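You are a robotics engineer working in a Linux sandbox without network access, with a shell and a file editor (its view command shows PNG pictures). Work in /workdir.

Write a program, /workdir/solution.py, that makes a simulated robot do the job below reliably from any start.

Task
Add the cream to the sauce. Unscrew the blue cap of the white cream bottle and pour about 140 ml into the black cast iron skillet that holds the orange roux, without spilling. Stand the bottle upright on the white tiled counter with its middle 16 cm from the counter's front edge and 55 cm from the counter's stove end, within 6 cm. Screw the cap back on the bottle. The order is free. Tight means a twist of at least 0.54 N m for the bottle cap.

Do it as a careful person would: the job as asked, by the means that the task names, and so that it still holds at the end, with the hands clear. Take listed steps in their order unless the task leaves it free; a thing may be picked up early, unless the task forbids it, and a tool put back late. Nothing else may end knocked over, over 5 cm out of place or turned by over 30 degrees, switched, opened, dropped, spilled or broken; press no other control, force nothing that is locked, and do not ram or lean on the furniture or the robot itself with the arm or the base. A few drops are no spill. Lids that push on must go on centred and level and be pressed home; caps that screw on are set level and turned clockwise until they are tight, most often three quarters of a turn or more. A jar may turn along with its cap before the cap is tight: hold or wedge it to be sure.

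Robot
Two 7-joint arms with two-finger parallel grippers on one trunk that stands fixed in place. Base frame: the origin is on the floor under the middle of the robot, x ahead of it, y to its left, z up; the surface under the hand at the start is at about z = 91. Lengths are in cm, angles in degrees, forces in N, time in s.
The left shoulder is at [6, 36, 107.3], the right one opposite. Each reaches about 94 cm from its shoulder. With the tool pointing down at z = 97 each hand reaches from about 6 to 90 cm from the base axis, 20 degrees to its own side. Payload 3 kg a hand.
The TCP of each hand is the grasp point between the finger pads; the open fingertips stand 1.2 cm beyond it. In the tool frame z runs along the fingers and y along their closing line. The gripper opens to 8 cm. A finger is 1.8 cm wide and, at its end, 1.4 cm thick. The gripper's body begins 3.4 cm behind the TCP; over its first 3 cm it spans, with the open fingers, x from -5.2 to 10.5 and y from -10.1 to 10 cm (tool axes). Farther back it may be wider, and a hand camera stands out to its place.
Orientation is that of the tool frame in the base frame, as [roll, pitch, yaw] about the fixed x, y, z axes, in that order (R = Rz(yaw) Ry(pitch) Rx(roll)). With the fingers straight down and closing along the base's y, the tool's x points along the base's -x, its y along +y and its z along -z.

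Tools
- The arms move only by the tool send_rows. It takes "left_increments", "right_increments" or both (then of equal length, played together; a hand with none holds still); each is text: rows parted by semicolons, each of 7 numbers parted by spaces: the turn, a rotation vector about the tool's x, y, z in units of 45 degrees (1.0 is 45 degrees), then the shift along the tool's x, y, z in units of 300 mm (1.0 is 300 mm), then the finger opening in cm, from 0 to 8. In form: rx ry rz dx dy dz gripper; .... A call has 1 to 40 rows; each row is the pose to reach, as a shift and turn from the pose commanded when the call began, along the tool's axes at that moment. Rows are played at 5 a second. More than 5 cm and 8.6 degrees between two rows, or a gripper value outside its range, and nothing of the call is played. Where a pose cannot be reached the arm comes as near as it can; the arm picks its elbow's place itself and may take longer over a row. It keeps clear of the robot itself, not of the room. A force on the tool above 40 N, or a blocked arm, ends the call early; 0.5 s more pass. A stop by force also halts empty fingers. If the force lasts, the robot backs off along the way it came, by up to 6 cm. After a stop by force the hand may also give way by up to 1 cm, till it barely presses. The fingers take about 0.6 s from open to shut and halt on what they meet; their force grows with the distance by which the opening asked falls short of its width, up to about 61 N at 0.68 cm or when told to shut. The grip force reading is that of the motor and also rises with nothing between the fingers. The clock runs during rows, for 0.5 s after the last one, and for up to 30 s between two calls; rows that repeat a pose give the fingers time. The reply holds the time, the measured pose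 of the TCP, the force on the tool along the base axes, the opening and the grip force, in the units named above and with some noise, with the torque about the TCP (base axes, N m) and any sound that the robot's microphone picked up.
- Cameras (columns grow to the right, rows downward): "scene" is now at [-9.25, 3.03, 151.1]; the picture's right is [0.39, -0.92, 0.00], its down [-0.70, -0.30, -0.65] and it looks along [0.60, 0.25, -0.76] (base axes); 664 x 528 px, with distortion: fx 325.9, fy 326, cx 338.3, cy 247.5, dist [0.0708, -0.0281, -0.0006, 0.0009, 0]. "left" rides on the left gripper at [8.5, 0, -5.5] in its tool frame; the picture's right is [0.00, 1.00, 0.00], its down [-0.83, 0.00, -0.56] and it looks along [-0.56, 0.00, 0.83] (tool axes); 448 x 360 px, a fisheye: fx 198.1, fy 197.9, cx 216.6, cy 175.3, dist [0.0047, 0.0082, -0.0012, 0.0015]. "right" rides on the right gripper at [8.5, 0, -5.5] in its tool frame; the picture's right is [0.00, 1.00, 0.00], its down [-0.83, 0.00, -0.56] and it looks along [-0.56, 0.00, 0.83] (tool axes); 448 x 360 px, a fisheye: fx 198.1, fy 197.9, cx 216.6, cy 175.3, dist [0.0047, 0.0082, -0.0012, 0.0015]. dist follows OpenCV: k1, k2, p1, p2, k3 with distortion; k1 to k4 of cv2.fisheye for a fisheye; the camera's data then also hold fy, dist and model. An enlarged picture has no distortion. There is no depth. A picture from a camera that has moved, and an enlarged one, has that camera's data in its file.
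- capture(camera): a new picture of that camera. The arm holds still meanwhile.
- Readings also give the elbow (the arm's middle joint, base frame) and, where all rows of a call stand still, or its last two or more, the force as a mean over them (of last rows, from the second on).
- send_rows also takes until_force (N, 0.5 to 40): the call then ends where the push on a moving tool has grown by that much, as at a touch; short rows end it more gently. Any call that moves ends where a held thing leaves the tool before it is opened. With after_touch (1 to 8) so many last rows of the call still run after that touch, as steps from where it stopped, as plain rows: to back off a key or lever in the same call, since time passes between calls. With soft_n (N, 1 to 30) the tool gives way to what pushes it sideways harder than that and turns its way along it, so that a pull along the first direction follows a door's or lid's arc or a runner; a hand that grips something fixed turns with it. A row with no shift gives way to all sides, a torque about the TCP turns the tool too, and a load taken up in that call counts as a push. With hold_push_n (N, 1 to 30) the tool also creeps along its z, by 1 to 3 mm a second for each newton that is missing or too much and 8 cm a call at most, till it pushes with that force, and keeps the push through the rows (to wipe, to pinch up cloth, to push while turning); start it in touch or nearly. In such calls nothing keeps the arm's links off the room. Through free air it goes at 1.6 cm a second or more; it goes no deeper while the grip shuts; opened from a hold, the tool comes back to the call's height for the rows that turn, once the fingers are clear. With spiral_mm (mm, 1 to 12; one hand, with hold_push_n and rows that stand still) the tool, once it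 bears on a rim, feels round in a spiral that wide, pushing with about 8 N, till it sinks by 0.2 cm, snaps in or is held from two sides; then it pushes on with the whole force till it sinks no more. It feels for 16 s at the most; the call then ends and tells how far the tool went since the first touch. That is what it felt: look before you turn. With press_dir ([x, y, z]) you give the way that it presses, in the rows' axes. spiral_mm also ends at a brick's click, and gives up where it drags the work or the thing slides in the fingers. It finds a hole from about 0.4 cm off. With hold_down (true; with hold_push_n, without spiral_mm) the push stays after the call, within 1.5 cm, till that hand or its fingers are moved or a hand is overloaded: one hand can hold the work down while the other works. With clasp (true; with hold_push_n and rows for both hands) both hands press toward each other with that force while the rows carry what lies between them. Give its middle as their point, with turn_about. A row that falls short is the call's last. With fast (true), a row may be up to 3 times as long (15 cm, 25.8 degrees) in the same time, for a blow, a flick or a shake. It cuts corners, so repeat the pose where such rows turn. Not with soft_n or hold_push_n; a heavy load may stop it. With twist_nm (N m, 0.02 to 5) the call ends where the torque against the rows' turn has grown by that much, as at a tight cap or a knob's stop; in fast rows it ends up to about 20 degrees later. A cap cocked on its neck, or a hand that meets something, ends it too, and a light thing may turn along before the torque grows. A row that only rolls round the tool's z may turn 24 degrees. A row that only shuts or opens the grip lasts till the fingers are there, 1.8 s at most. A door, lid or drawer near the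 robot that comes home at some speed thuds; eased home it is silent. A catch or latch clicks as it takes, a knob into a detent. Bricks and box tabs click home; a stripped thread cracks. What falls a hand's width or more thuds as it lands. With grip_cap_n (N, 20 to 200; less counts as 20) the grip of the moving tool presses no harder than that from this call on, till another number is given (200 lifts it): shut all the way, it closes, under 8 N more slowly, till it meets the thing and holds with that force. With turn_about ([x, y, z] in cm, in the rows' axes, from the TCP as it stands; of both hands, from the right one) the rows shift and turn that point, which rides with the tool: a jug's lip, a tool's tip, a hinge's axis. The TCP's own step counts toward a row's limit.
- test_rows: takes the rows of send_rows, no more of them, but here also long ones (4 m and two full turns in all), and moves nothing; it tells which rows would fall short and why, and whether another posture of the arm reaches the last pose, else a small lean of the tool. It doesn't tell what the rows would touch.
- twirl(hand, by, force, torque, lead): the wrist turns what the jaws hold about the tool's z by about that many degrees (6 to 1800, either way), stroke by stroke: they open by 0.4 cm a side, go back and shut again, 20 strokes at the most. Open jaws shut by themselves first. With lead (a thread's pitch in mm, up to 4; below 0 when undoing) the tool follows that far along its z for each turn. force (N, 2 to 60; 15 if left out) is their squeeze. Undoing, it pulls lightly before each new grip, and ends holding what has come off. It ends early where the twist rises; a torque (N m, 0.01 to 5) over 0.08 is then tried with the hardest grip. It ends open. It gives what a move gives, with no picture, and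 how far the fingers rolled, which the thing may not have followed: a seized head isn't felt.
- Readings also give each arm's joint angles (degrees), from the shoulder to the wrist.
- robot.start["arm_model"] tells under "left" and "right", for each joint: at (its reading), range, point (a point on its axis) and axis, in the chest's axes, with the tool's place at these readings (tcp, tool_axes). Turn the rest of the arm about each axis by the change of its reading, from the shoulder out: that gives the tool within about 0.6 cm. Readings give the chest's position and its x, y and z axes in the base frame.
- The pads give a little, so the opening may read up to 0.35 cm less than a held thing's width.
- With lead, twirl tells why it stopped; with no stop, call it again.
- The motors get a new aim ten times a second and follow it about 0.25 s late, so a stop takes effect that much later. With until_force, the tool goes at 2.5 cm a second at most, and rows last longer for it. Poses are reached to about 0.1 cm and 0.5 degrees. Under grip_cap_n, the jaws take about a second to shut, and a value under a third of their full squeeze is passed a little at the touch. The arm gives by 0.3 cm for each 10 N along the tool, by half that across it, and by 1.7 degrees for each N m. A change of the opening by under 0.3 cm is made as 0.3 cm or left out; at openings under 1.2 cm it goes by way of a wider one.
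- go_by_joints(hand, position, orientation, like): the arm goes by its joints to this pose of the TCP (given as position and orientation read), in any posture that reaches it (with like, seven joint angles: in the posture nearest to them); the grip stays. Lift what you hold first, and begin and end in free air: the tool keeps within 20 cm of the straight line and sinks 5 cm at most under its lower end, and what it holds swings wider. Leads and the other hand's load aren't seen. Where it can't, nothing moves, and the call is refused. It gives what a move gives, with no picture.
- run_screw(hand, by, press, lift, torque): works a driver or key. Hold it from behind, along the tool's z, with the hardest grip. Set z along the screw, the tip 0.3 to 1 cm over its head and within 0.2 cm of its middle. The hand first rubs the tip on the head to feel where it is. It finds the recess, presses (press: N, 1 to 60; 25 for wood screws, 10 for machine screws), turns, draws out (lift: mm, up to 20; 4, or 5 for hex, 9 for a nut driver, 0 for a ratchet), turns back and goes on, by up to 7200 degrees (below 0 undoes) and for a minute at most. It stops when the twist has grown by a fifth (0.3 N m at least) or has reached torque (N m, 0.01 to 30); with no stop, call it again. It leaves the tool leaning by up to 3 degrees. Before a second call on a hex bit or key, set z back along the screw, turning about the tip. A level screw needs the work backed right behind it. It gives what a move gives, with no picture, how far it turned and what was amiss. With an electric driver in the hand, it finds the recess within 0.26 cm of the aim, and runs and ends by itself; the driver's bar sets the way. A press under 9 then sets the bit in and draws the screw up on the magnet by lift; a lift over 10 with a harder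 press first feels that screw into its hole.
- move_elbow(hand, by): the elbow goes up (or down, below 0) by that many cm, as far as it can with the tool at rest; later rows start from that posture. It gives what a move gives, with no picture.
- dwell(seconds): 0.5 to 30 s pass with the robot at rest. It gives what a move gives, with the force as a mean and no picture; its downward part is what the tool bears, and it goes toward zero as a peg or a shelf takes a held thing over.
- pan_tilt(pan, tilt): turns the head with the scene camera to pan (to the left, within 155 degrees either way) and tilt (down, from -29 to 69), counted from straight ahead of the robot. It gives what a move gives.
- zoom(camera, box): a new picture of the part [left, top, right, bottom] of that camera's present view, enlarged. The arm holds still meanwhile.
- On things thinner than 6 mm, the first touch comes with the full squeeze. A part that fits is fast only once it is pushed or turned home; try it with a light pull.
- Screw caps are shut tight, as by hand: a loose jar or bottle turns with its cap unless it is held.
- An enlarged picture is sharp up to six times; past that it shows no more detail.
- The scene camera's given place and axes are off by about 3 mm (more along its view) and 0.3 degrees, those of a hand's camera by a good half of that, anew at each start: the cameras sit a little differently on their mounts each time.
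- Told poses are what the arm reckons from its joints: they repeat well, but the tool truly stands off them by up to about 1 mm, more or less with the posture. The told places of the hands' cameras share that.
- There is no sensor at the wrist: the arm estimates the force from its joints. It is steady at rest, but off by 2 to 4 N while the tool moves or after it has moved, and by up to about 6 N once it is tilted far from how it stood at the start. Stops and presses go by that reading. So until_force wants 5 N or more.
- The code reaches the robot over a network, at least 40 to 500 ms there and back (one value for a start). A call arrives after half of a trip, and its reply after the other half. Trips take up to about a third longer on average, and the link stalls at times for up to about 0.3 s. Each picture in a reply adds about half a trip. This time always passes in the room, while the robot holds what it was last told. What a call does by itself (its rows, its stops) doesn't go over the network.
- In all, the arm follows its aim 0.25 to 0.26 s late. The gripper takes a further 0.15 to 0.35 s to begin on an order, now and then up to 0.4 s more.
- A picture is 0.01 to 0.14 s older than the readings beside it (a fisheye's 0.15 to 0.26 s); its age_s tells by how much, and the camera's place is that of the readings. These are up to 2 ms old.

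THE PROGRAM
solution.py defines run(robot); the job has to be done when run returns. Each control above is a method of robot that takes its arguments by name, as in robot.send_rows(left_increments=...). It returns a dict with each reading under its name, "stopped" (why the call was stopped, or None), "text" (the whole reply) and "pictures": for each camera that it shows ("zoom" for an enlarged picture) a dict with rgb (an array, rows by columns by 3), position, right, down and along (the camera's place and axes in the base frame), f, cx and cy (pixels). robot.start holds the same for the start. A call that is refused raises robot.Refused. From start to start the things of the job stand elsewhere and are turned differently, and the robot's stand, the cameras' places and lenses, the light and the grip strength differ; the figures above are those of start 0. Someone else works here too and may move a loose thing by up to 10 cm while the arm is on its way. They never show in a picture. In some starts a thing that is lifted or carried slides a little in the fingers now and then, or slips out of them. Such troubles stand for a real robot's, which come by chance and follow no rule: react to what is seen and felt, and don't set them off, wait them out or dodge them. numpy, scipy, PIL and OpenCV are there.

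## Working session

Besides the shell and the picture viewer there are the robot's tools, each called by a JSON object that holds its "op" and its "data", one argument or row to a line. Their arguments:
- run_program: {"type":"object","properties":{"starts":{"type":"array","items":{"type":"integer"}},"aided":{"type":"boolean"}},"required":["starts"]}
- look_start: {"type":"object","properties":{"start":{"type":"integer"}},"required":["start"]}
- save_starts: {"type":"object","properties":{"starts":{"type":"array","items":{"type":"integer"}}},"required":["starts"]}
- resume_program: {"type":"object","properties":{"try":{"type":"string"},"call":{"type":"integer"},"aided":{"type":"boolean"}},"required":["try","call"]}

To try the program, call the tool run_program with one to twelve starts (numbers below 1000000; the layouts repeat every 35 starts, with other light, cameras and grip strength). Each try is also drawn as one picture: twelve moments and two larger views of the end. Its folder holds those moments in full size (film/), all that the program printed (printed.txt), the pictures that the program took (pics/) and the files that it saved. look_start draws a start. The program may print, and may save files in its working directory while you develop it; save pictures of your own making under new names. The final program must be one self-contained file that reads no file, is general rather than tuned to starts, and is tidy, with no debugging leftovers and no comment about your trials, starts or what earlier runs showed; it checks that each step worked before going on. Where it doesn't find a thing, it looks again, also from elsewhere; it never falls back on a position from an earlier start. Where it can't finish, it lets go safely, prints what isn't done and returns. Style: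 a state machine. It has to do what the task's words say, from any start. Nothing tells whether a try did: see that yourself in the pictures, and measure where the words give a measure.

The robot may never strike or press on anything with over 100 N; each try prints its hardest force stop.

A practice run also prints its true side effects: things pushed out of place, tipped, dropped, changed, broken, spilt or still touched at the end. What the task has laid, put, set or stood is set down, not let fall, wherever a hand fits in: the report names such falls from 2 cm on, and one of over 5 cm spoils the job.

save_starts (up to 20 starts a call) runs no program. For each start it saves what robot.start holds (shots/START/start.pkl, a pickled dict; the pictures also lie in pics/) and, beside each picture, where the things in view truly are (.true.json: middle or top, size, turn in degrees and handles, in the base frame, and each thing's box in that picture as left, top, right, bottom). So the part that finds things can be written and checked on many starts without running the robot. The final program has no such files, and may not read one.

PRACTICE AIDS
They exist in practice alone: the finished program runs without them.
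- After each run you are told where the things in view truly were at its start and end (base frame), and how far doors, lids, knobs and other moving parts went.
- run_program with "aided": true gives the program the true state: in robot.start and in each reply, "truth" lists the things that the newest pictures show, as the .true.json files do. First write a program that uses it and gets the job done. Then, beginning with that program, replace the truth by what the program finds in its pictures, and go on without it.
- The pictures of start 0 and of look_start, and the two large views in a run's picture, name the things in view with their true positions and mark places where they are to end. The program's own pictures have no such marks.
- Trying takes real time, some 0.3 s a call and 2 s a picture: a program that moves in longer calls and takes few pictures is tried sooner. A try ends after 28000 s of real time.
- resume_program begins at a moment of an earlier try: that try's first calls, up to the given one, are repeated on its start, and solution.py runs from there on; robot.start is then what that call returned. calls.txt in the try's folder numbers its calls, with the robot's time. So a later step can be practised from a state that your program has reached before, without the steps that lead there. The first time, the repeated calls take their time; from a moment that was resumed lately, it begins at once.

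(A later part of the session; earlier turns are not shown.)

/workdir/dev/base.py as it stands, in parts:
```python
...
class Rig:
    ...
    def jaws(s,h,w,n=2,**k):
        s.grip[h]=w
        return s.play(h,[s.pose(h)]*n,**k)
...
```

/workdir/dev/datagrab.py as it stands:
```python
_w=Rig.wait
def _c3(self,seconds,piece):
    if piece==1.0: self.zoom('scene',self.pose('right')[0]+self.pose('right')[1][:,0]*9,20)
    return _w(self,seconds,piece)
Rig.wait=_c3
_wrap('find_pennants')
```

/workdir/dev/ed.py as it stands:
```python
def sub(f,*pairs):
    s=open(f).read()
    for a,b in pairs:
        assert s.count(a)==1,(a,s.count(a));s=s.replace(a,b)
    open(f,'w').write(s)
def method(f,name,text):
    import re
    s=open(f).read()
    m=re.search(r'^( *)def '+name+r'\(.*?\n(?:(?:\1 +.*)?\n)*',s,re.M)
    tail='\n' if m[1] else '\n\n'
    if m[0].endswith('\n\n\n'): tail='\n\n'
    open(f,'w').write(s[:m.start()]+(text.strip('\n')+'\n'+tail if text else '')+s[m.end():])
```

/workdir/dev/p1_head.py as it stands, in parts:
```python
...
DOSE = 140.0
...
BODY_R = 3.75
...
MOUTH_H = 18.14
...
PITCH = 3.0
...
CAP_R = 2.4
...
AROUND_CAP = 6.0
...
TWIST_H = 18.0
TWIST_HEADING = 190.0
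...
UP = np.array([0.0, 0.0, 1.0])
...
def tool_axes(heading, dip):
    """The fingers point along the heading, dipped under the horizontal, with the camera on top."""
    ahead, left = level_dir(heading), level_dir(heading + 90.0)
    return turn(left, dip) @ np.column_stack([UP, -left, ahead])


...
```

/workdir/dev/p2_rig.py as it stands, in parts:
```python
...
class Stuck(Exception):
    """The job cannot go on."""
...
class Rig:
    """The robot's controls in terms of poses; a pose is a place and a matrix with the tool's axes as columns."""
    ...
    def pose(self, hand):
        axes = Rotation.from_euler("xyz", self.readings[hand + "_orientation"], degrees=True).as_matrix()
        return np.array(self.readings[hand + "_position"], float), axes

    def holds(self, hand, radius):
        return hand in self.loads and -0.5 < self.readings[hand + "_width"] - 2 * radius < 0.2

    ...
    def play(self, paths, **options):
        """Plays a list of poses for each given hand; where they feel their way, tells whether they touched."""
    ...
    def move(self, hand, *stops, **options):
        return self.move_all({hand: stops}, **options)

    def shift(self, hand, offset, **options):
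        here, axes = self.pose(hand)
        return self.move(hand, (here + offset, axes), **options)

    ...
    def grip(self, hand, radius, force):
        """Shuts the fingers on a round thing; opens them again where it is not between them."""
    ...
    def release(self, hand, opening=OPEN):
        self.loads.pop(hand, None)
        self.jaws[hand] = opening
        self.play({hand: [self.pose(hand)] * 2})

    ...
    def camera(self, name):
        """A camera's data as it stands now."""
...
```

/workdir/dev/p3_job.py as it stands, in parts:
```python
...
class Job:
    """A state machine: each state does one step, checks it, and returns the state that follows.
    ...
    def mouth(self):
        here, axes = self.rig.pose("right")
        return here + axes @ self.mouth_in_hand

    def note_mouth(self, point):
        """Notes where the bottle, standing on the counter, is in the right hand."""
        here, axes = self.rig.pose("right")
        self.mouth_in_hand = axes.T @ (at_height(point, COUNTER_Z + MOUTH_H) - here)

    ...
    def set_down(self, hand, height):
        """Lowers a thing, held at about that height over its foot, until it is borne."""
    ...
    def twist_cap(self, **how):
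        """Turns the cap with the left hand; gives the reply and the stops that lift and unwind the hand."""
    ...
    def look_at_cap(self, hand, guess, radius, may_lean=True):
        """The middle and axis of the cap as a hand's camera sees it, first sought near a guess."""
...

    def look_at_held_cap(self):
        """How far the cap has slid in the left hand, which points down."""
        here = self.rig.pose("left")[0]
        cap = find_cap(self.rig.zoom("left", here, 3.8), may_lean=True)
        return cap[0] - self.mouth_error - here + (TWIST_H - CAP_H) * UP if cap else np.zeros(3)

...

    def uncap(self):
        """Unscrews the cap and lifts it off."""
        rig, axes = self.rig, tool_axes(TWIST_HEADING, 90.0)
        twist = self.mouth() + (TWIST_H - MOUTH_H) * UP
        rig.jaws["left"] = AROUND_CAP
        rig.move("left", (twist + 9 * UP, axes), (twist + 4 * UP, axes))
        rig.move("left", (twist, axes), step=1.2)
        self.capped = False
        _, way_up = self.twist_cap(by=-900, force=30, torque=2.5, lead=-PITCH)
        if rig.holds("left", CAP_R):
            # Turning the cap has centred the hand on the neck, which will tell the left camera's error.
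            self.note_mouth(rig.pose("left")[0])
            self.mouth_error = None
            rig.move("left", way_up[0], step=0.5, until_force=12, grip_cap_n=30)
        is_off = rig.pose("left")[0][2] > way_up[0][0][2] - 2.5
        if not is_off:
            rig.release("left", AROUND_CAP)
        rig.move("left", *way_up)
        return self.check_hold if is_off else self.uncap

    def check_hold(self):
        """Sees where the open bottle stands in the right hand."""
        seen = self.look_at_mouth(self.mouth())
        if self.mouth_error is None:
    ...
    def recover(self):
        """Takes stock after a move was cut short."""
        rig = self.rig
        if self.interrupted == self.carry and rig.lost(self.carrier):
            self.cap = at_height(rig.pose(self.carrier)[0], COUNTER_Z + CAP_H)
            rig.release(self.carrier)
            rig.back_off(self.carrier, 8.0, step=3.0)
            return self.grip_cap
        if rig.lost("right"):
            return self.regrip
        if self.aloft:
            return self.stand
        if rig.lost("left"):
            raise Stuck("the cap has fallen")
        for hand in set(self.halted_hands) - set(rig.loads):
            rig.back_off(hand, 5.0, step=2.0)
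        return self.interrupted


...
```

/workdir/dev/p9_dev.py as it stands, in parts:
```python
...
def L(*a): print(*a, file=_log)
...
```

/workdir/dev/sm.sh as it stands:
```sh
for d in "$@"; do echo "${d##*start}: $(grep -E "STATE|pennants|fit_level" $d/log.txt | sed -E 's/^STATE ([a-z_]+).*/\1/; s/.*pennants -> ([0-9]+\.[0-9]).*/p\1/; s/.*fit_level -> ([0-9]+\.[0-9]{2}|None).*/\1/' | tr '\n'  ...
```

```bash
cd /workdir/dev; python3 - <<'E'
from ed import *
method('p3_job.py','uncap','''
    def uncap(self):
        """Unscrews the cap and lifts it off; also where it has dropped back onto the neck, or sits cocked."""
        rig, axes = self.rig, tool_axes(TWIST_HEADING, 90.0)
        twist = self.mouth() + (TWIST_H - MOUTH_H) * UP
        rig.jaws["left"] = AROUND_CAP
        rig.move("left", (twist + 9 * UP, axes), (twist + 4 * UP, axes))
        if not self.capped and not self.sees_cap_on_neck():
            raise Stuck("the cap has fallen")
        rig.move("left", (twist, axes), step=1.2)
        self.capped = False
        _, way_up = self.twist_cap(by=-900, force=30, torque=2.5, lead=-PITCH)
        if rig.holds("left", CAP_R):
            # Turning the cap has centred the hand on the neck, which will tell the left camera's error.
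            self.note_mouth(rig.pose("left")[0])
            with suppress(Halted):
                rig.move("left", way_up[0], step=0.5, until_force=12, grip_cap_n=30)
        is_off = rig.holds("left", CAP_R) and rig.pose("left")[0][2] > way_up[0][0][2] - 2.5
        if not is_off:
            rig.release("left", AROUND_CAP)
        rig.move("left", *way_up)
        return self.check_hold if is_off else self.uncap
''')
sub('p3_job.py',
('''            raise Stuck("the cap has fallen")
        for hand in set''','''            rig.release("left", AROUND_CAP)
            return self.uncap
        for hand in set'''),
('''    def look_at_held_cap(self):''','''    def sees_cap_on_neck(self):
        """Looks down at the neck from ever higher with the left camera."""
        for _ in range(3):
            cap = self.look_at_cap("left", self.mouth(), 4.5)
            if cap:
                return np.linalg.norm(cap[0] - self.mouth()) < 2.5
            self.rig.shift("left", 2 * UP)
        return False

    def look_at_held_cap(self):'''))
E
cat > fake.py <<'E'

KEYS={52.29:0,46.73:1,61.89:2,50.56:3,45.11:4,46.55:5,58.35:6,43.61:7}
def _after(name,fn):
    f=getattr(Job,name)
    @_ft.wraps(f)
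    def g(self):
        r=f(self); return fn(self,r) or r
    setattr(Job,name,g)
def pour(self):
    L("FAKE pour"); self.left_over=self.full-DOSE; Job.dosed=True; return self.stand
def capshift(v):
    def fn(s,r):
        if s.visits['find_bottle']==1: s.cap=s.cap+v
    _after('find_bottle',fn)
def panshift(v):
    def fn(s,r): s.pan=s.pan+v
    _after('survey',fn)
def lookouts():
    def fn(s,r):
        L("LOOKOUT",s.lookouts,s.goal,s.pan,s.handle)
        if s.visits['survey']<8: s.goal0,s.pan0=getattr(s,'goal0',s.goal),getattr(s,'pan0',(s.pan,s.handle)); s.goal=s.pan=None; return s.survey
        s.goal,(s.pan,s.handle)=s.goal0,s.pan0; return s.find_bottle
    _after('survey',fn)
def caplooks(n):
    def fn(s,r):
        L("CAPLOOK",s.lookouts,s.cap)
        if s.visits['find_bottle']<n: return s.find_bottle
    _after('find_bottle',fn)
_mv=Rig.move
def capslip(h):
    done=[]
    def mv(g,hand,*st,**o):
        if o.get('until_force')==12 and not done:
            done.append(1);p,a=g.pose(hand);_mv(g,hand,(p+h*UP,a),**o);g.release(hand,5.3);_mv(g,hand,*st);g.jaws[hand]=0.;g.loads[hand]=CAP_R;g.play({hand:[g.pose(hand)]*2})
        return _mv(g,hand,*st,**o)
    Rig.move=mv
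def slide(visit,d):
    _s=Job.sag;n=[0]
    def sag(s):
        n[0]+=1
        if n[0]==visit:
            g=s.rig;P=g.pose('right');s.set_down('right',MOUTH_H-s.mouth_in_hand[0]);g.release('right');g.shift('right',d*UP,step=1);g.grip('right',BODY_R,200);g.move('right',P,step=2)
        return _s(s)
    Job.sag=sag
def run(robot):
    k=KEYS[round(robot.start['left_position'][0],2)]
    Job.pour=pour
    PLAN[k]()
    Job(robot).run()
E
(cat p1_head.py p2_rig.py p3_job.py p9_dev.py datagrab.py fake.py; cat <<'E'
PLAN={0:lambda:(capshift([0,9.5,0]),capslip(1.5)),1:lambda:(capshift([0,-9.5,0]),capslip(3.0)),2:lambda:(capshift([8,4,0]),slide(1,3.)),3:lambda:(capshift([-9,3,0]),slide(1,1.6)),
 4:lambda:(panshift([-4,9,0]),capslip(2.2)),5:lambda:(lookouts(),caplooks(5)),6:lambda:caplooks(6),7:lambda:(caplooks(8),slide(1,4.5))}
E
) > ../solution.py
```

```text
(no output)
```

{"op": "run_program", "data": {
  "starts": [0,1,2,3,4,5,6,7],
  "aided": true
}}

```text
start 0: the program ran to its end; ended at 277 s after 97 calls; force stops 0; side effects: none; picture: runs/027_start0/film.png
truly, at the start (base frame, cm): crema bottle middle [87.7, 2.1, 101.2], turned -86.0 degrees; cast iron skillet middle [29.3, 20.7, 93.5], turned 98.0 degrees; front counter top [30.0, -37.0, 91.0], turned -90.0 degrees; sausage slice middle [64.8, 21.2, 94.7], turned -47.0 degrees; sausage slice middle [62.9, 19.9, 94.1], turned -156.0 degrees; sausage slice middle [59.5, 17.6, 93.5], turned -23.0 degrees; sausage slice middle [62.6, 23.6, 93.4], turned 111.0 degrees; sausage slice middle [62.2, 19.5, 93.4], turned 44.0 degrees; sausage slice middle [64.1, 27.1, 93.4], turned -173.0 degrees; sausage slice middle [66.5, 24.1, 94.1], turned 70.0 degrees; sausage half slice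 middle [61.1, 15.6, 93.4], turned 100.0 degrees; sausage slice middle [65.2, 18.1, 94.2], turned -64.0 degrees; sausage slice middle [67.7, 18.8, 94.9], turned -114.0 degrees; sausage slice middle [63.8, 15.3, 94.1], turned 3.0 degrees; sausage slice middle [65.9, 24.5, 93.4], turned -148.0 degrees; sausage slice middle [67.5, 21.0, 94.2], turned 162.0 degrees
truly, at the end (base frame, cm): crema bottle middle [33.1, -9.6, 100.0], turned -150.0 degrees; cast iron skillet middle [29.3, 20.7, 93.5], turned 98.0 degrees; front counter top [30.0, -37.0, 91.0], turned -90.0 degrees; bottle cap middle [33.1, -9.6, 108.7], turned -50.0 degrees; prep bowl middle [50.9, -18.5, 93.2], turned -90.0 degrees; garlic clove middle [49.3, -33.8, 91.9], turned -120.0 degrees; prep bowl middle [50.5, -34.2, 93.2], turned -60.0 degrees; garlic clove middle [51.4, -33.4, 91.9], turned 120.0 degrees; garlic clove middle [50.7, -35.4, 91.9], turned 0.0 degrees; pasta bowl middle [66.4, -25.3, 94.5], turned -90.0 degrees; pasta bowl middle [66.4, -25.3, 93.3], turned -90.0 degrees; prep bowl middle [52.0, -50.5, 93.2], turned -20.0 degrees; cooker dial middle [61.8, -47.4, 97.7], turned to 0.0 degrees (shut 0.0, open 120.0); sausage slice middle [64.1, 27.1, 93.4], turned -173.0 degrees; sausage slice middle [62.6, 23.6, 93.4], turned 111.0 degrees; shrimp piece middle [63.1, -3.1, 93.6], turned -61.0 degrees
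truly, parts that move: cooker dial turns from 0 (shut) to 120 (open) degrees: 0 at the start, 0 to 0 on the way, 0 at the end
Poured about 0 ml.
Not done: pouring 140 ml.

start 1: the program ran to its end; ended at 262 s after 86 calls; force stops 0; side effects: none; picture: runs/027_start1/film.png
truly, at the start (base frame, cm): crema bottle middle [92.6, -2.9, 101.2], turned -86.0 degrees; cast iron skillet middle [32.7, 18.2, 93.5], turned 91.0 degrees; front counter top [35.0, -42.0, 91.0], turned -90.0 degrees; prep bowl middle [55.9, -23.5, 93.2], turned -90.0 degrees; prep bowl middle [55.5, -39.2, 93.2], turned -60.0 degrees; garlic clove middle [54.4, -38.8, 91.9], turned -120.0 degrees; pasta bowl middle [71.4, -30.3, 94.5], turned -90.0 degrees; garlic clove middle [56.5, -38.4, 91.9], turned 120.0 degrees; garlic clove middle [55.7, -40.4, 91.9], turned 0.0 degrees; pasta bowl middle [71.4, -30.3, 93.3], turned -90.0 degrees; sausage slice middle [64.5, 12.7, 93.5], turned -23.0 degrees; shrimp piece middle [68.1, -8.1, 93.6], turned -61.0 degrees; shrimp piece middle [70.2, -8.8, 93.6], turned -115.0 degrees; shrimp piece middle [68.6, -5.7, 94.5], turned -121.0 degrees; shrimp piece middle [70.9, -7.6, 94.4], turned -104.0 degrees; shrimp piece middle [67.4, -5.8, 93.5], turned -102.0 degrees
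truly, at the end (base frame, cm): crema bottle middle [37.5, -15.1, 100.0], turned -5.0 degrees; cast iron skillet middle [32.7, 18.2, 93.5], turned 91.0 degrees; front counter top [35.0, -42.0, 91.0], turned -90.0 degrees; bottle cap middle [37.5, -15.1, 108.7], turned -137.0 degrees; prep bowl middle [55.9, -23.5, 93.2], turned -90.0 degrees; prep bowl middle [55.5, -39.2, 93.2], turned -60.0 degrees; garlic clove middle [55.7, -40.4, 91.9], turned 0.0 degrees; garlic clove middle [56.5, -38.4, 91.9], turned 120.0 degrees; prep bowl middle [57.0, -55.5, 93.2], turned -20.0 degrees; pasta bowl middle [71.4, -30.3, 94.5], turned -90.0 degrees; burner grate middle [43.0, 56.5, 90.9], turned -90.0 degrees; pasta bowl middle [71.4, -30.3, 93.3], turned -90.0 degrees; cooker dial middle [66.8, -52.4, 97.7], turned to 0.0 degrees (shut 0.0, open 120.0); stove oven dial middle [26.2, 48.5, 83.3], turned to 0.0 degrees (shut 0.0, open 260.0); shrimp piece middle [68.1, -8.1, 93.6], turned -61.0 degrees; shrimp piece middle [67.4, -5.8, 93.5], turned -102.0 degrees
truly, parts that move: cooker dial turns from 0 (shut) to 120 (open) degrees: 0 at the start, 0 to 0 on the way, 0 at the end; stove oven dial turns from 0 (shut) to 260 (open) degrees: 0 at the start, 0 to 0 on the way, 0 at the end
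Poured about -1 ml.

start 2: the program ran to its end; ended at 259 s after 104 calls; force stops 0; side effects: none; picture: runs/027_start2/film.png
truly, at the start (base frame, cm): crema bottle middle [92.6, -2.9, 101.2], turned -86.0 degrees; cast iron skillet middle [34.5, 12.4, 93.5], turned 88.0 degrees; front counter top [35.0, -42.0, 91.0], turned -90.0 degrees; sausage slice middle [69.8, 16.2, 94.7], turned -47.0 degrees; sausage slice middle [67.9, 14.9, 94.1], turned -156.0 degrees; sausage slice middle [67.6, 18.6, 93.4], turned 111.0 degrees; sausage slice middle [69.1, 22.1, 93.4], turned -173.0 degrees; sausage slice middle [71.5, 19.2, 94.1], turned 70.0 degrees; sausage slice middle [67.2, 14.5, 93.4], turned 44.0 degrees; sausage slice middle [64.5, 12.7, 93.5], turned -23.0 degrees; sausage slice middle [70.9, 19.5, 93.4], turned -148.0 degrees; sausage slice middle [72.7, 13.9, 94.9], turned -114.0 degrees; sausage slice middle [72.4, 16.0, 94.2], turned 162.0 degrees; sausage slice middle [70.2, 13.1, 94.2], turned -64.0 degrees; sausage slice middle [74.9, 22.1, 94.1], turned -89.0 degrees; sausage slice middle [68.8, 10.3, 94.1], turned 3.0 degrees
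truly, at the end (base frame, cm): crema bottle middle [37.2, -15.4, 100.0], turned -20.0 degrees; cast iron skillet middle [34.5, 12.4, 93.5], turned 88.0 degrees; front counter top [35.0, -42.0, 91.0], turned -90.0 degrees; bottle cap middle [37.2, -15.4, 108.7], turned 74.0 degrees; prep bowl middle [55.9, -23.5, 93.2], turned -90.0 degrees; prep bowl middle [55.5, -39.2, 93.2], turned -60.0 degrees; garlic clove middle [55.7, -40.4, 91.9], turned 0.0 degrees; garlic clove middle [56.5, -38.4, 91.9], turned 120.0 degrees; burner grate middle [43.0, 56.5, 90.9], turned -90.0 degrees; pasta bowl middle [71.4, -30.3, 94.5], turned -90.0 degrees; pasta bowl middle [71.4, -30.3, 93.3], turned -90.0 degrees; stove oven dial middle [26.2, 48.5, 83.3], turned to 0.0 degrees (shut 0.0, open 260.0); shrimp piece middle [68.1, -8.1, 93.6], turned -61.0 degrees; shrimp piece middle [67.4, -5.8, 93.5], turned -102.0 degrees; shrimp piece middle [70.2, -8.8, 93.6], turned -115.0 degrees; shrimp piece middle [68.6, -5.7, 94.5], turned -121.0 degrees
truly, parts that move: cooker dial turns from 0 (shut) to 120 (open) degrees: 0 at the start, 0 to 0 on the way, 0 at the end; stove oven dial turns from 0 (shut) to 260 (open) degrees: 0 at the start, 0 to 0 on the way, 0 at the end; top drawer slides from 0 (shut) to 475 (open) mm: 0 at the start, 0 to 0 on the way, 0 at the end
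Poured about 0 ml.

start 3: the program ran to its end; ended at 221 s after 80 calls; force stops 0; side effects: none; picture: runs/027_start3/film.png
truly, at the start (base frame, cm): crema bottle middle [87.6, 2.1, 101.2], turned -86.0 degrees; cast iron skillet middle [29.5, 15.9, 93.5], turned -83.0 degrees; front counter top [30.0, -37.0, 91.0], turned -90.0 degrees; dish cupboard light button middle [68.3, -10.2, 140.6], slid to -0.0 (shut 0.0, open 0.2); prep bowl middle [50.9, -18.5, 93.2], turned -90.0 degrees; pasta bowl middle [66.4, -25.3, 94.5], turned -90.0 degrees; pasta bowl middle [66.4, -25.3, 93.3], turned -90.0 degrees; shrimp piece middle [63.1, -3.1, 93.6], turned -61.0 degrees; shrimp piece middle [65.9, -2.6, 94.4], turned -104.0 degrees; shrimp piece middle [65.2, -3.8, 93.6], turned -115.0 degrees; shrimp piece middle [63.6, -0.7, 94.5], turned -121.0 degrees; prep bowl middle [50.5, -34.2, 93.2], turned -60.0 degrees; shrimp piece middle [62.4, -0.8, 93.5], turned -102.0 degrees; shrimp piece middle [68.0, -3.6, 93.6], turned -179.0 degrees; garlic clove middle [51.5, -33.4, 91.9], turned 120.0 degrees; shrimp piece middle [67.7, -0.9, 94.4], turned 179.0 degrees
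truly, at the end (base frame, cm): crema bottle middle [33.7, -10.8, 100.0], turned -35.0 degrees; cast iron skillet middle [29.4, 15.9, 93.5], turned -83.0 degrees; bottle cap middle [33.7, -10.8, 108.7], turned 47.0 degrees; prep bowl middle [50.9, -18.5, 93.2], turned -90.0 degrees; prep bowl middle [50.5, -34.2, 93.2], turned -60.0 degrees; garlic clove middle [50.7, -35.4, 91.9], turned 0.0 degrees; garlic clove middle [51.5, -33.4, 91.9], turned 120.0 degrees; burner grate middle [38.0, 61.5, 90.9], turned -90.0 degrees; prep bowl middle [52.0, -50.5, 93.2], turned -20.0 degrees; pasta bowl middle [66.4, -25.3, 94.5], turned -90.0 degrees; pasta bowl middle [66.4, -25.3, 93.3], turned -90.0 degrees; cooker dial middle [61.8, -47.4, 97.7], turned to 0.0 degrees (shut 0.0, open 120.0); shrimp piece middle [63.1, -3.1, 93.6], turned -61.0 degrees; sausage slice middle [64.1, 27.1, 93.4], turned -173.0 degrees; shrimp piece middle [62.4, -0.8, 93.5], turned -102.0 degrees; shrimp piece middle [65.2, -3.8, 93.6], turned -115.0 degrees
truly, parts that move: dish cupboard light button slides from 0 (shut) to 2 (open) mm: -0 at the start, -0 to -0 on the way, -0 at the end; cooker dial turns from 0 (shut) to 120 (open) degrees: 0 at the start, 0 to 0 on the way, 0 at the end
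Poured about 2 ml.

start 4: the program ran to its end; ended at 241 s after 83 calls; force stops 0; side effects: none; picture: runs/027_start4/film.png
truly, at the start (base frame, cm): crema bottle middle [92.6, -7.9, 101.2], turned -86.0 degrees; cast iron skillet middle [33.9, 9.3, 93.5], turned 92.0 degrees; front counter top [35.0, -47.0, 91.0], turned -90.0 degrees; prep bowl middle [55.9, -28.5, 93.2], turned -90.0 degrees; prep bowl middle [55.5, -44.2, 93.2], turned -60.0 degrees; garlic clove middle [54.4, -43.8, 91.9], turned -120.0 degrees; garlic clove middle [56.5, -43.4, 91.9], turned 120.0 degrees; garlic clove middle [55.7, -45.4, 91.9], turned 0.0 degrees; pasta bowl middle [71.4, -35.3, 94.5], turned -90.0 degrees; pasta bowl middle [71.4, -35.3, 93.3], turned -90.0 degrees; shrimp piece middle [68.1, -13.1, 93.6], turned -61.0 degrees; sausage slice middle [64.5, 7.7, 93.5], turned -23.0 degrees; shrimp piece middle [68.6, -10.7, 94.5], turned -121.0 degrees; shrimp piece middle [67.4, -10.8, 93.5], turned -102.0 degrees; shrimp piece middle [70.2, -13.8, 93.6], turned -115.0 degrees; shrimp piece middle [70.9, -12.6, 94.4], turned -104.0 degrees
truly, at the end (base frame, cm): crema bottle middle [38.4, -20.9, 100.0], turned -26.0 degrees; cast iron skillet middle [33.9, 9.3, 93.5], turned 92.0 degrees; front counter top [35.0, -47.0, 91.0], turned -90.0 degrees; bottle cap middle [38.4, -20.9, 108.7], turned -149.0 degrees; prep bowl middle [55.9, -28.5, 93.2], turned -90.0 degrees; prep bowl middle [55.5, -44.2, 93.2], turned -60.0 degrees; garlic clove middle [55.7, -45.4, 91.9], turned 0.0 degrees; garlic clove middle [56.5, -43.4, 91.9], turned 120.0 degrees; burner grate middle [43.0, 51.5, 90.9], turned -90.0 degrees; prep bowl middle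 [57.0, -60.5, 93.2], turned -20.0 degrees; pasta bowl middle [71.4, -35.3, 94.5], turned -90.0 degrees; pasta bowl middle [71.4, -35.3, 93.3], turned -90.0 degrees; cooker dial middle [66.8, -57.4, 97.7], turned to 0.0 degrees (shut 0.0, open 120.0); stove oven dial middle [26.2, 43.5, 83.3], turned to 0.0 degrees (shut 0.0, open 260.0); shrimp piece middle [68.1, -13.1, 93.6], turned -61.0 degrees; shrimp piece middle [67.4, -10.8, 93.5], turned -102.0 degrees
truly, parts that move: stove oven dial turns from 0 (shut) to 260 (open) degrees: 0 at the start, 0 to 0 on the way, 0 at the end; cooker dial turns from 0 (shut) to 120 (open) degrees: 0 at the start, 0 to 0 on the way, 0 at the end
Poured about -1 ml.

start 5: the program ran to its end; ended at 244 s after 104 calls; force stops 0; side effects: none; picture: runs/027_start5/film.png
truly, at the start (base frame, cm): crema bottle middle [92.6, -2.9, 101.2], turned -86.0 degrees; cast iron skillet middle [35.9, 11.7, 93.5], turned -92.0 degrees; front counter top [35.0, -42.0, 91.0], turned -90.0 degrees; prep bowl middle [55.9, -23.5, 93.2], turned -90.0 degrees; sausage slice middle [64.5, 12.6, 93.5], turned -23.0 degrees; sausage half slice middle [66.1, 10.6, 93.4], turned 100.0 degrees; sausage slice middle [67.9, 14.9, 94.1], turned -156.0 degrees; sausage half slice middle [65.6, 6.2, 93.5], turned -178.0 degrees; sausage slice middle [67.2, 14.5, 93.4], turned 44.0 degrees; sausage slice middle [69.8, 16.1, 94.7], turned -47.0 degrees; sausage slice middle [68.8, 10.3, 94.1], turned 3.0 degrees; sausage slice middle [67.6, 18.6, 93.4], turned 111.0 degrees; sausage slice middle [70.2, 13.1, 94.2], turned -64.0 degrees; sausage half slice middle [67.7, 5.4, 93.5], turned 178.0 degrees; sausage slice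 middle [69.1, 22.1, 93.4], turned -173.0 degrees; sausage slice middle [72.7, 13.8, 94.9], turned -114.0 degrees
truly, at the end (base frame, cm): crema bottle middle [38.4, -15.6, 100.0], turned -18.0 degrees; cast iron skillet middle [35.9, 11.7, 93.5], turned -92.0 degrees; front counter top [35.0, -42.0, 91.0], turned -90.0 degrees; bottle cap middle [38.4, -15.6, 108.7], turned 71.0 degrees; prep bowl middle [55.9, -23.5, 93.2], turned -90.0 degrees; prep bowl middle [55.5, -39.2, 93.2], turned -60.0 degrees; garlic clove middle [55.7, -40.4, 91.9], turned 0.0 degrees; garlic clove middle [56.4, -38.4, 91.9], turned 120.0 degrees; burner grate middle [43.0, 56.5, 90.9], turned -90.0 degrees; prep bowl middle [57.0, -55.5, 93.2], turned -20.0 degrees; pasta bowl middle [71.4, -30.3, 94.5], turned -90.0 degrees; pasta bowl middle [71.4, -30.3, 93.3], turned -90.0 degrees; cooker dial middle [66.8, -52.4, 97.7], turned to 0.0 degrees (shut 0.0, open 120.0); stove oven dial middle [26.2, 48.5, 83.3], turned to 0.0 degrees (shut 0.0, open 260.0); shrimp piece middle [68.1, -8.1, 93.6], turned -61.0 degrees; shrimp piece middle [67.4, -5.9, 93.5], turned -102.0 degrees
truly, parts that move: cooker dial turns from 0 (shut) to 120 (open) degrees: 0 at the start, 0 to 0 on the way, 0 at the end; stove oven dial turns from 0 (shut) to 260 (open) degrees: 0 at the start, 0 to 0 on the way, 0 at the end; dish cupboard light button slides from 0 (shut) to 2 (open) mm: -0 at the start, -0 to -0 on the way, -0 at the end
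Poured about 0 ml.

start 6: the program ran to its end; ended at 223 s after 89 calls; force stops 0; side effects: none; picture: runs/027_start6/film.png
truly, at the start (base frame, cm): crema bottle middle [92.6, 7.1, 101.2], turned -86.0 degrees; cast iron skillet middle [33.3, 20.8, 93.5], turned 85.0 degrees; front counter top [35.0, -32.0, 91.0], turned -90.0 degrees; prep bowl middle [55.9, -13.5, 93.2], turned -90.0 degrees; sausage slice middle [69.8, 26.2, 94.7], turned -47.0 degrees; sausage slice middle [67.9, 24.9, 94.1], turned -156.0 degrees; sausage slice middle [64.5, 22.7, 93.5], turned -23.0 degrees; sausage slice middle [67.2, 24.5, 93.4], turned 44.0 degrees; sausage half slice middle [66.1, 20.6, 93.4], turned 100.0 degrees; sausage slice middle [68.8, 20.3, 94.1], turned 3.0 degrees; sausage slice middle [67.6, 28.6, 93.4], turned 111.0 degrees; sausage slice middle [70.2, 23.1, 94.2], turned -64.0 degrees; sausage slice middle [72.7, 23.9, 94.9], turned -114.0 degrees; sausage slice middle [71.5, 29.2, 94.1], turned 70.0 degrees; sausage half slice middle [65.6, 16.2, 93.5], turned -178.0 degrees; sausage slice middle [72.4, 26.0, 94.2], turned 162.0 degrees
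truly, at the end (base frame, cm): crema bottle middle [37.7, -5.2, 100.0], turned -132.0 degrees; cast iron skillet middle [33.3, 20.8, 93.5], turned 85.0 degrees; front counter top [35.0, -32.0, 91.0], turned -90.0 degrees; bottle cap middle [37.7, -5.2, 108.7], turned -53.0 degrees; prep bowl middle [55.9, -13.5, 93.2], turned -90.0 degrees; garlic clove middle [54.4, -28.8, 91.9], turned -120.0 degrees; prep bowl middle [55.5, -29.2, 93.2], turned -60.0 degrees; garlic clove middle [55.7, -30.4, 91.9], turned 0.0 degrees; garlic clove middle [56.5, -28.4, 91.9], turned 120.0 degrees; prep bowl middle [57.0, -45.5, 93.2], turned -20.0 degrees; pasta bowl middle [71.4, -20.3, 94.5], turned -90.0 degrees; pasta bowl middle [71.4, -20.3, 93.3], turned -90.0 degrees; cooker dial middle [66.8, -42.4, 97.7], turned to 0.0 degrees (shut 0.0, open 120.0); sausage slice middle [64.5, 22.7, 93.5], turned -23.0 degrees; shrimp piece middle [68.1, 1.9, 93.6], turned -61.0 degrees; sausage slice middle [67.6, 28.6, 93.4], turned 111.0 degrees
truly, parts that move: cooker dial turns from 0 (shut) to 120 (open) degrees: 0 at the start, 0 to 0 on the way, 0 at the end; dish cupboard light button slides from 0 (shut) to 2 (open) mm: -0 at the start, -0 to -0 on the way, -0 at the end
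Poured about -1 ml.

start 7: the program ran to its end; ended at 285 s after 110 calls; force stops 0; side effects: none; picture: runs/027_start7/film.png
truly, at the start (base frame, cm): crema bottle middle [92.6, 2.1, 101.2], turned -86.0 degrees; cast iron skillet middle [35.6, 25.7, 93.5], turned 94.0 degrees; front counter top [35.0, -37.0, 91.0], turned -90.0 degrees; prep bowl middle [55.9, -18.5, 93.2], turned -90.0 degrees; prep bowl middle [55.5, -34.2, 93.2], turned -60.0 degrees; garlic clove middle [54.4, -33.8, 91.9], turned -120.0 degrees; garlic clove middle [56.5, -33.4, 91.9], turned 120.0 degrees; garlic clove middle [55.7, -35.4, 91.9], turned 0.0 degrees; pasta bowl middle [71.4, -25.3, 94.5], turned -90.0 degrees; pasta bowl middle [71.4, -25.3, 93.3], turned -90.0 degrees; cooker dial middle [66.8, -47.4, 97.7], turned to 0.0 degrees (shut 0.0, open 120.0)
truly, at the end (base frame, cm): crema bottle middle [38.5, -9.4, 100.0], turned -129.0 degrees; cast iron skillet middle [35.6, 25.7, 93.5], turned 94.0 degrees; front counter top [35.0, -37.0, 91.0], turned -90.0 degrees; bottle cap middle [38.5, -9.4, 108.7], turned -55.0 degrees; prep bowl middle [55.9, -18.5, 93.2], turned -90.0 degrees; prep bowl middle [55.5, -34.2, 93.2], turned -60.0 degrees; garlic clove middle [56.5, -33.4, 91.9], turned 120.0 degrees; garlic clove middle [55.7, -35.4, 91.9], turned 0.0 degrees; pasta bowl middle [71.4, -25.3, 94.5], turned -90.0 degrees; pasta bowl middle [71.4, -25.3, 93.3], turned -90.0 degrees; prep bowl middle [57.0, -50.5, 93.2], turned -20.0 degrees; burner grate middle [43.0, 61.5, 90.9], turned -90.0 degrees; cooker dial middle [66.8, -47.4, 97.7], turned to 0.0 degrees (shut 0.0, open 120.0); shrimp piece middle [68.1, -3.1, 93.6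], turned -61.0 degrees; shrimp piece middle [67.4, -0.8, 93.5], turned -102.0 degrees; shrimp piece middle [70.2, -3.8, 93.6], turned -115.0 degrees
truly, parts that move: cooker dial turns from 0 (shut) to 120 (open) degrees: 0 at the start, 0 to 0 on the way, 0 at the end; stove oven dial turns from 0 (shut) to 260 (open) degrees: 0 at the start, 0 to 0 on the way, 0 at the end; dish cupboard light button slides from 0 (shut) to 2 (open) mm: -0 at the start, -0 to -0 on the way, -0 at the end
Poured about -0 ml.
```

```bash
cd /workdir; bash dev/sm.sh runs/027_*; grep -hE "LOOKOUT|CAPLOOK" runs/027_start{5,6,7}/log.txt; grep -h fit_skillet runs/027_start4/log.txt
```

```text
0: .. hold_body uncap uncap check_hold regrip gauge None None None gauge None None None gauge None None None gauge None None None gauge None None None gauge None None None END 
1: .. hold_body uncap uncap check_hold regrip gauge 9.43 9.42 9.39 lift p6.3 p6.4 stand p6.4 check_hold gauge 9.37 9.38 9.39 END 
2: survey find_bottle approach grip_cap retreat find_bottle approach grip_cap carry .. gauge 9.90 9.84 9.86 lift p2.8 stand p2.8 check_hold regrip gauge 9.90 9.86 9.85 lift p5.9 p6.0 stand p6.0 check_hold gauge 9.85 9.87 9.85 END 
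3: .. .. gauge 9.76 9.73 9.77 lift p7.4 p7.1 stand p7.1 check_hold regrip gauge 9.75 9.80 9.76 END 
4: .. hold_body uncap uncap uncap check_hold gauge 7.93 7.93 7.93 lift p5.2 p5.1 stand p5.1 check_hold gauge 7.66 7.73 7.91 END 
5: survey survey survey survey survey survey survey survey find_bottle find_bottle find_bottle find_bottle find_bottle approach grip_cap carry .. gauge 10.01 10.02 9.99 lift p5.2 p5.4 stand p5.4 check_hold gauge 10.02 9.99 10.02 END 
6: survey find_bottle find_bottle find_bottle find_bottle find_bottle find_bottle approach grip_cap carry .. gauge 9.42 9.42 9.41 lift p5.4 p5.3 stand p5.3 check_hold gauge 9.38 9.39 9.38 END 
7: survey find_bottle find_bottle find_bottle find_bottle find_bottle find_bottle find_bottle find_bottle approach grip_cap carry .. gauge 10.52 10.52 10.49 lift p7.2 p6.7 stand p6.7 check_hold regrip gauge 10.51 10.51 10.51 END 
LOOKOUT 0 [ 38.39 -15.67  91.  ] [36.   17.75 95.5 ] 272.0
LOOKOUT 1 [ 38.39 -15.67  91.  ] [36.25 18.   95.5 ] 268.0
LOOKOUT 2 [ 38.53 -15.58  91.  ] [36.25 18.   95.5 ] 272.0
LOOKOUT 3 [ 38.29 -16.08  91.  ] [36.   17.75 95.5 ] 272.0
LOOKOUT 4 None None None
LOOKOUT 5 None None None
LOOKOUT 6 [ 38.28 -15.83  91.  ] [36.  18.  95.5] 272.0
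LOOKOUT 7 [ 38.64 -15.91  91.  ] [36.25 18.   95.5 ] 272.0
CAPLOOK 7 [ 93.71  -2.92 109.17]
CAPLOOK 8 [ 93.82  -2.77 109.17]
CAPLOOK 9 [ 93.69  -2.83 109.17]
CAPLOOK 10 [ 93.28  -2.79 109.17]
CAPLOOK 11 [ 93.66  -2.71 109.17]
CAPLOOK 0 [ 93.59   7.29 109.17]
CAPLOOK 1 [ 93.47   7.32 109.17]
CAPLOOK 2 [ 93.68   7.18 109.17]
CAPLOOK 3 [ 93.25   7.46 109.17]
CAPLOOK 4 [ 93.69   7.72 109.17]
CAPLOOK 5 [ 94.02   6.17 109.17]
CAPLOOK 0 [ 95.74   2.61 109.17]
CAPLOOK 1 [ 95.75   2.6  109.17]
CAPLOOK 2 [ 95.48   2.55 109.17]
CAPLOOK 3 [ 95.65   2.6  109.17]
CAPLOOK 4 [ 94.63   2.62 109.17]
CAPLOOK 5 [ 93.98   1.32 109.17]
CAPLOOK 6 [ 95.89   2.64 109.17]
CAPLOOK 7 [ 95.36   2.61 109.17]
     fit_skillet -> (array([33.75,  3.  , 95.5 ]), np.float64(88.0)) [0.5899999737739563]
     fit_skillet -> (array([33.75,  2.75, 95.5 ]), np.float64(88.0)) [0.550000011920929]
     fit_skillet -> (array([33.75,  3.  , 95.5 ]), np.float64(88.0)) [0.5799999833106995]
     fit_skillet -> (array([33.75,  3.  , 95.5 ]), np.float64(88.0)) [0.5799999833106995]
```

```bash
cd /workdir; cat dev/zs.py; awk '/STATE uncap/,/STATE recap/' runs/027_start0/log.txt | grep -v "truth cast" | cut -c1-210 | head -90
```

```text
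import sys,glob,pickle,cv2,numpy as np
# zs.py out cols width who runs...
out,cols,w,who=sys.argv[1],int(sys.argv[2]),int(sys.argv[3]),sys.argv[4]
ims=[]
for d in sys.argv[5:]:
    for f in sorted(glob.glob(d+'/z_*.pkl')):
        z=pickle.load(open(f,'rb'))
        if who in '/'.join(z['who']):
            im=z['pic']['rgb'][...,::-1];h=int(w*.8);s=min(w/im.shape[1],h/im.shape[0]);im=cv2.resize(im,None,fx=s,fy=s,interpolation=cv2.INTER_AREA)[:h,:w]
            c=np.zeros((h,w,3),np.uint8);c[:im.shape[0],:im.shape[1]]=im;cv2.putText(c,d.split('start')[-1]+' '+f[-7:-4],(3,14),0,.45,(0,255,0),1);ims.append(c)
while len(ims)%cols: ims.append(ims[0]*0)
cv2.imwrite(out,np.vstack([np.hstack(ims[i:i+cols]) for i in range(0,len(ims),cols)]))
STATE uncap 08:07:54 t 51.0 {'cap': array([ 32.73, -11.28, 108.67]), 'mouth_in_hand': array([11.59,  0.04,  0.48]), 'brim': 0.72}
  #23 send_rows t=54.7 wall=8 {}
       left [32.94, -11.14, 112.86] z [ 0.  0. -1.] F [-0.7, 1.2, 1.1] T [-0.09, 0.03, -0.01] w 5.98 0.1 q [ 36  -3  24 113   1  70  70] el [  9.  30. 139.]
  #24 send_rows t=56.8 wall=13 {}
       left [32.65, -11.07, 108.95] z [ 0.  0. -1.] F [-2.3, 0.1, 1.7] T [0.26, -0.19, 0.14] w 5.98 0.0 q [ 36  -2  24 118   1  64  70] el [  9.  30. 139.]
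  #25 twirl t=91.2 wall=105 {'hand': 'left', 'by': -900, 'force': 30, 'torque': 2.5, 'lead': -3.0}
       left [32.65, -11.06, 109.81] z [ 0.01  0.   -1.  ] F [-2.5, 1.3, 0.6] T [0.05, 0.04, 0.06] w 4.66 26.7 q [ 32  -3  28 117   1  65  90] el [  9.  30. 139.]
       right [32.7, -11.54, 97.53] z [-0.17  0.99  0.  ] F [0.8, 2.3, -1.0] T [-0.16, -0.35, 0.02] w 7.17 57.6 q [ 17  -2  -9 163  88  90  20] el [ 13. -35. 139.]
       !! ['fingers rolled: -380.0', 'strokes: 3', 'stopped: it has come off its thread and is still held']
  #26 send_rows t=93.4 wall=11 {'until_force': 12, 'grip_cap_n': 30}
       left [32.61, -11.04, 111.27] z [ 0.01  0.   -1.  ] F [-0.3, 1.1, 0.4] T [0.0, 0.03, -0.05] w 4.66 30.2 q [ 32  -3  28 116   1  67  90] el [  8.  30. 139.]
  #27 send_rows t=94.7 wall=4 {}
       left [32.61, -11.04, 111.27] z [ 0.01  0.   -1.  ] F [-0.4, 1.2, 0.5] T [0.0, 0.03, -0.05] w 5.27 0.1 q [ 32  -3  28 116   1  67  90] el [  8.  30. 139.]
  #28 send_rows t=96.2 wall=4 {}
       left [32.67, -11.04, 113.36] z [ 0. -0. -1.] F [0.3, -0.3, 0.6] T [0.14, -0.03, 0.04] w 5.27 0.1 q [ 32  -4  28 113   2  70  88] el [  8.  30. 139.]
  #29 send_rows t=99.3 wall=7 {}
       left [32.66, -11.04, 113.36] z [ 0. -0. -1.] F [0.1, -0.2, 0.8] T [0.12, -0.06, 0.05] w 0.0 46.4 q [ 32  -4  28 113   2  70  88] el [  8.  30. 139.]
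  #30 send_rows t=100.8 wall=7 {}
       left [32.66, -11.04, 113.36] z [ 0. -0. -1.] F [0.3, -0.3, 0.6] T [0.14, -0.04, 0.05] w 5.98 0.1 q [ 32  -4  28 113   2  70  88] el [  8.  30. 139.]
  #31 send_rows t=102.7 wall=5 {}
       left [32.7, -11.03, 113.3] z [-0. -0. -1.] F [-1.5, 1.4, 1.6] T [-0.13, -0.15, 0.09] w 5.98 0.2 q [ 32  -4  27 113   2  70  69] el [  8.  30. 139.]
STATE uncap 08:10:37 t 102.7 {'cap': array([ 32.73, -11.28, 108.67]), 'mouth_in_hand': array([11.61,  0.03,  0.48]), 'brim': 0.72}
  #32 send_rows t=104.6 wall=5 {}
       left [32.63, -11.09, 112.98] z [-0. -0. -1.] F [-2.0, 0.6, 1.2] T [0.08, -0.1, 0.06] w 5.98 0.0 q [ 32  -4  28 114   2  70  69] el [  8.  30. 139.]
  #33 zoom t=None wall=8 {'camera': 'left', 'box': [129, 132, 305, 273]}
       truth crema bottle [32.6, -11.0, 100.0] yaw -126.0 tilt 0
       truth bottle cap [32.6, -11.0, 109.0] yaw -125.0 tilt 0
     fit_cap -> (array([ 32.7 , -11.22, 109.  ]), array([0.02, 0.  , 1.  ])) [87]
  #34 send_rows t=107.0 wall=5 {}
       left [32.61, -11.1, 109.0] z [ 0.  0. -1.] F [0.0, 0.2, -0.4] T [0.23, 0.02, 0.02] w 5.98 0.0 q [ 32  -2  28 118   1  64  70] el [  9.  30. 139.]
  #35 twirl t=166.8 wall=192 {'hand': 'left', 'by': -900, 'force': 30, 'torque': 2.5, 'lead': -3.0}
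       left [33.16, -10.01, 110.44] z [ 0.01  0.01 -1.  ] F [-2.1, 2.0, 1.4] T [0.1, 0.19, -0.01] w 4.62 61.0 q [ 29  -4  30 118   1  66 108] el [  8.  30. 139.]
       right [32.69, -11.59, 97.41] z [-0.21  0.98  0.  ] F [2.0, 2.1, -0.6] T [-0.03, -0.13, -0.02] w 7.17 58.0 q [ 16  -1  -9 162  86  92  20] el [ 14. -35. 139.]
       !! ['fingers rolled: -451.0', 'strokes: 6', 'stopped: it has come off its thread and is still held']
  #36 send_rows t=169.7 wall=17 {'until_force': 12, 'grip_cap_n': 30}
       left [33.22, -10.04, 113.92] z [-0.  0. -1.] F [-0.5, 0.0, -1.4] T [0.27, 0.17, 0.05] w 4.62 32.3 q [ 29  -5  30 114   3  71 105] el [  8.  30. 139.]
  #37 send_rows t=172.0 wall=10 {}
       left [33.17, -10.0, 113.94] z [-0.  0. -1.] F [-1.3, -1.3, 1.8] T [0.31, 0.0, -0.16] w 4.62 31.6 q [ 30  -5  28 114   3  71  68] el [  8.  30. 139.]
STATE check_hold 08:14:35 t 172.0 {'cap': array([ 32.73, -11.28, 108.67]), 'mouth_in_hand': array([11.73,  0.75,  1.5 ]), 'brim': 0.72}
  #38 send_rows t=173.7 wall=7 {}
       left [39.0, -8.91, 113.68] z [ 0.01 -0.   -1.  ] F [-2.2, 2.1, 0.0] T [0.04, -0.24, 0.02] w 4.62 32.8 q [ 28  -1  26 110   0  71  64] el [ 11.  30. 139.]
  #39 zoom t=None wall=6 {'camera': 'left', 'box': [145, 47, 289, 162]}
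       truth crema bottle [32.5, -11.0, 100.1] yaw -123.0 tilt 2
       truth bottle cap [38.0, -9.1, 112.9] yaw -137.0 tilt 2
     fit_mouth -> [ 32.51 -10.9  109.25] []
STATE regrip 08:14:48 t 173.7 {'cap': array([ 32.73, -11.28, 108.67]), 'mouth_in_hand': array([11.71,  0.75,  1.5 ]), 'mouth_error': array([-0.58, -0.96,  0.09]), 'brim': 0.72}
  #40 send_rows t=175.6 wall=7 {}
       right [32.66, -11.55, 97.43] z [-0.2   0.98 -0.  ] F [1.5, 3.5, 0.0] T [-0.11, -0.31, 0.06] w 7.99 0.0 q [ 16  -1  -9 162  86  91  20] el [ 14. -35. 139.]
  #41 send_rows t=178.1 wall=16 {}
       right [33.93, -17.41, 97.46] z [-0.2   0.98  0.  ] F [-0.8, 3.6, -1.5] T [0.04, -0.35, -0.17] w 7.99 0.0 q [ 10   0 -15 160  75  96  20] el [ 14. -37. 139.]
  #42 send_rows t=179.6 wall=6 {}
       left [39.09, -8.85, 113.73] z [-0.01  0.   -1.  ] F [-1.6, 2.1, 0.4] T [0.03, -0.14, 0.03] w 4.62 32.4 q [ 28   0  26 109   0  72  63] el [ 11.  30. 139.]
  #43 zoom t=None wall=6 {'camera': 'left', 'box': [144, 46, 287, 160]}
       truth crema bottle [32.7, -11.3, 100.0] yaw -123.0 tilt 0
       truth bottle cap [38.0, -9.1, 112.9] yaw -137.0 tilt 2
     fit_mouth -> [ 32.74 -11.46 109.15] []
  #44 send_rows t=181.6 wall=6 {}
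       right [34.4, -16.84, 97.51] z [-0.17  0.98 -0.  ] F [-0.3, 1.7, 0.8] T [-0.27, -0.34, -0.24] w 7.99 0.0 q [ 11   0 -14 160  77  95  20] el [ 14. -37. 139.]
  #45 send_rows t=184.1 wall=12 {}
       right [33.36, -10.97, 97.51] z [-0.17  0.98 -0.  ] F [-1.0, -0.5, -1.1] T [-0.05, -0.41, -0.26] w 7.99 0.0 q [ 16  -1  -8 162  88  90  20] el [ 14. -35. 139.]
  #46 send_rows t=186.1 wall=9 {'grip_cap_n': 200}
       right [33.39, -10.95, 97.52] z [-0.17  0.98 -0.  ] F [0.6, 2.7, 2.4] T [-0.08, -0.38, -0.09] w 7.34 60.4 q [ 16  -1  -8 162  88  90  20] el [ 13. -35. 139.]
STATE gauge 08:15:51 t 186.1 {'cap': array([ 32.73, -11.28, 108.67]), 'mouth_in_hand': array([11.63,  0.03,  0.47]), 'mouth_error': array([-0.58, -0.96,  0.09]), 'brim': 0.72}
  #47 send_rows t=187.8 wall=12 {}
       left [41.09, -9.96, 107.66] z [ 0.01 -0.   -1.  ] F [-0.5, 0.4, 0.8] T [0.13, 0.11, 0.08] w 4.62 32.0 q [ 28   5  26 112  -3  63  65] el [ 14.  28. 138.]
  #48 zoom t=None wall=7 {'camera': 'left', 'box': [24, 0, 409, 309]}
       truth crema bottle [33.2, -10.0, 100.0] yaw -143.0 tilt 0
       truth bottle cap [40.1, -10.2, 106.8] yaw -137.0 tilt 2
     fit_level -> None []
  #49 send_rows t=189.6 wall=7 {}
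       left [41.2, -9.91, 107.54] z [-0. -0. -1.] F [0.4, 0.7, 0.7] T [-0.04, 0.11, 0.14] w 4.62 32.7 q [ 28   6  26 112  -2  63  64] el [ 14.  28. 138.]
  #50 zoom t=None wall=19 {'camera': 'left', 'box': [21, 0, 409, 312]}
       truth crema bottle [33.2, -10.0, 100.0] yaw -143.0 tilt 0
       truth bottle cap [40.1, -10.2, 106.7] yaw -137.0 tilt 2
     fit_level -> None []
  #51 send_rows t=191.4 wall=6 {}
       left [41.18, -9.93, 107.42] z [ 0.    0.01 -1.  ] F [0.5, 1.0, 0.7] T [-0.08, 0.11, 0.05] w 4.62 32.3 q [ 28   6  26 111  -3  64  65] el [ 14.  28. 138.]
  #52 zoom t=None wall=5 {'camera': 'left', 'box': [13, 0, 421, 327]}
       truth crema bottle [33.2, -10.0, 100.0] yaw -143.0 tilt 0
       truth bottle cap [40.1, -10.2, 106.6] yaw -137.0 tilt 2
     fit_level -> None []
STATE gauge 08:16:46 t 191.4 {'cap': array([ 32.73, -11.28, 108.67]), 'mouth_in_hand': array([11.63,  0.03,  0.47]), 'mouth_error': array([-0.58, -0.96,  0.09]), 'brim': 0.72}
  #53 send_rows t=193.2 wall=7 {}
       left [40.76, -10.0, 107.65] z [ 0. -0. -1.] F [0.0, 0.3, -0.1] T [0.1, 0.27, 0.05] w 4.62 32.5 q [ 28   5  26 112  -3  63  65] el [ 13.  28. 138.]
  #54 zoom t=None wall=8 {'camera': 'left', 'box': [25, 0, 407, 307]}
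       truth crema bottle [33.2, -10.0, 100.0] yaw -143.0 tilt 0
       truth bottle cap [39.7, -10.2, 106.8] yaw -137.0 tilt 2
     fit_level -> None []
  #55 send_rows t=195.0 wall=6 {}
       left [40.84, -9.95, 107.55] z [-0. -0. -1.] F [0.0, -0.7, -0.2] T [0.04, 0.05, -0.08] w 4.62 32.2 q [ 28   5  26 112  -2  63  64] el [ 13.  28. 138.]
```

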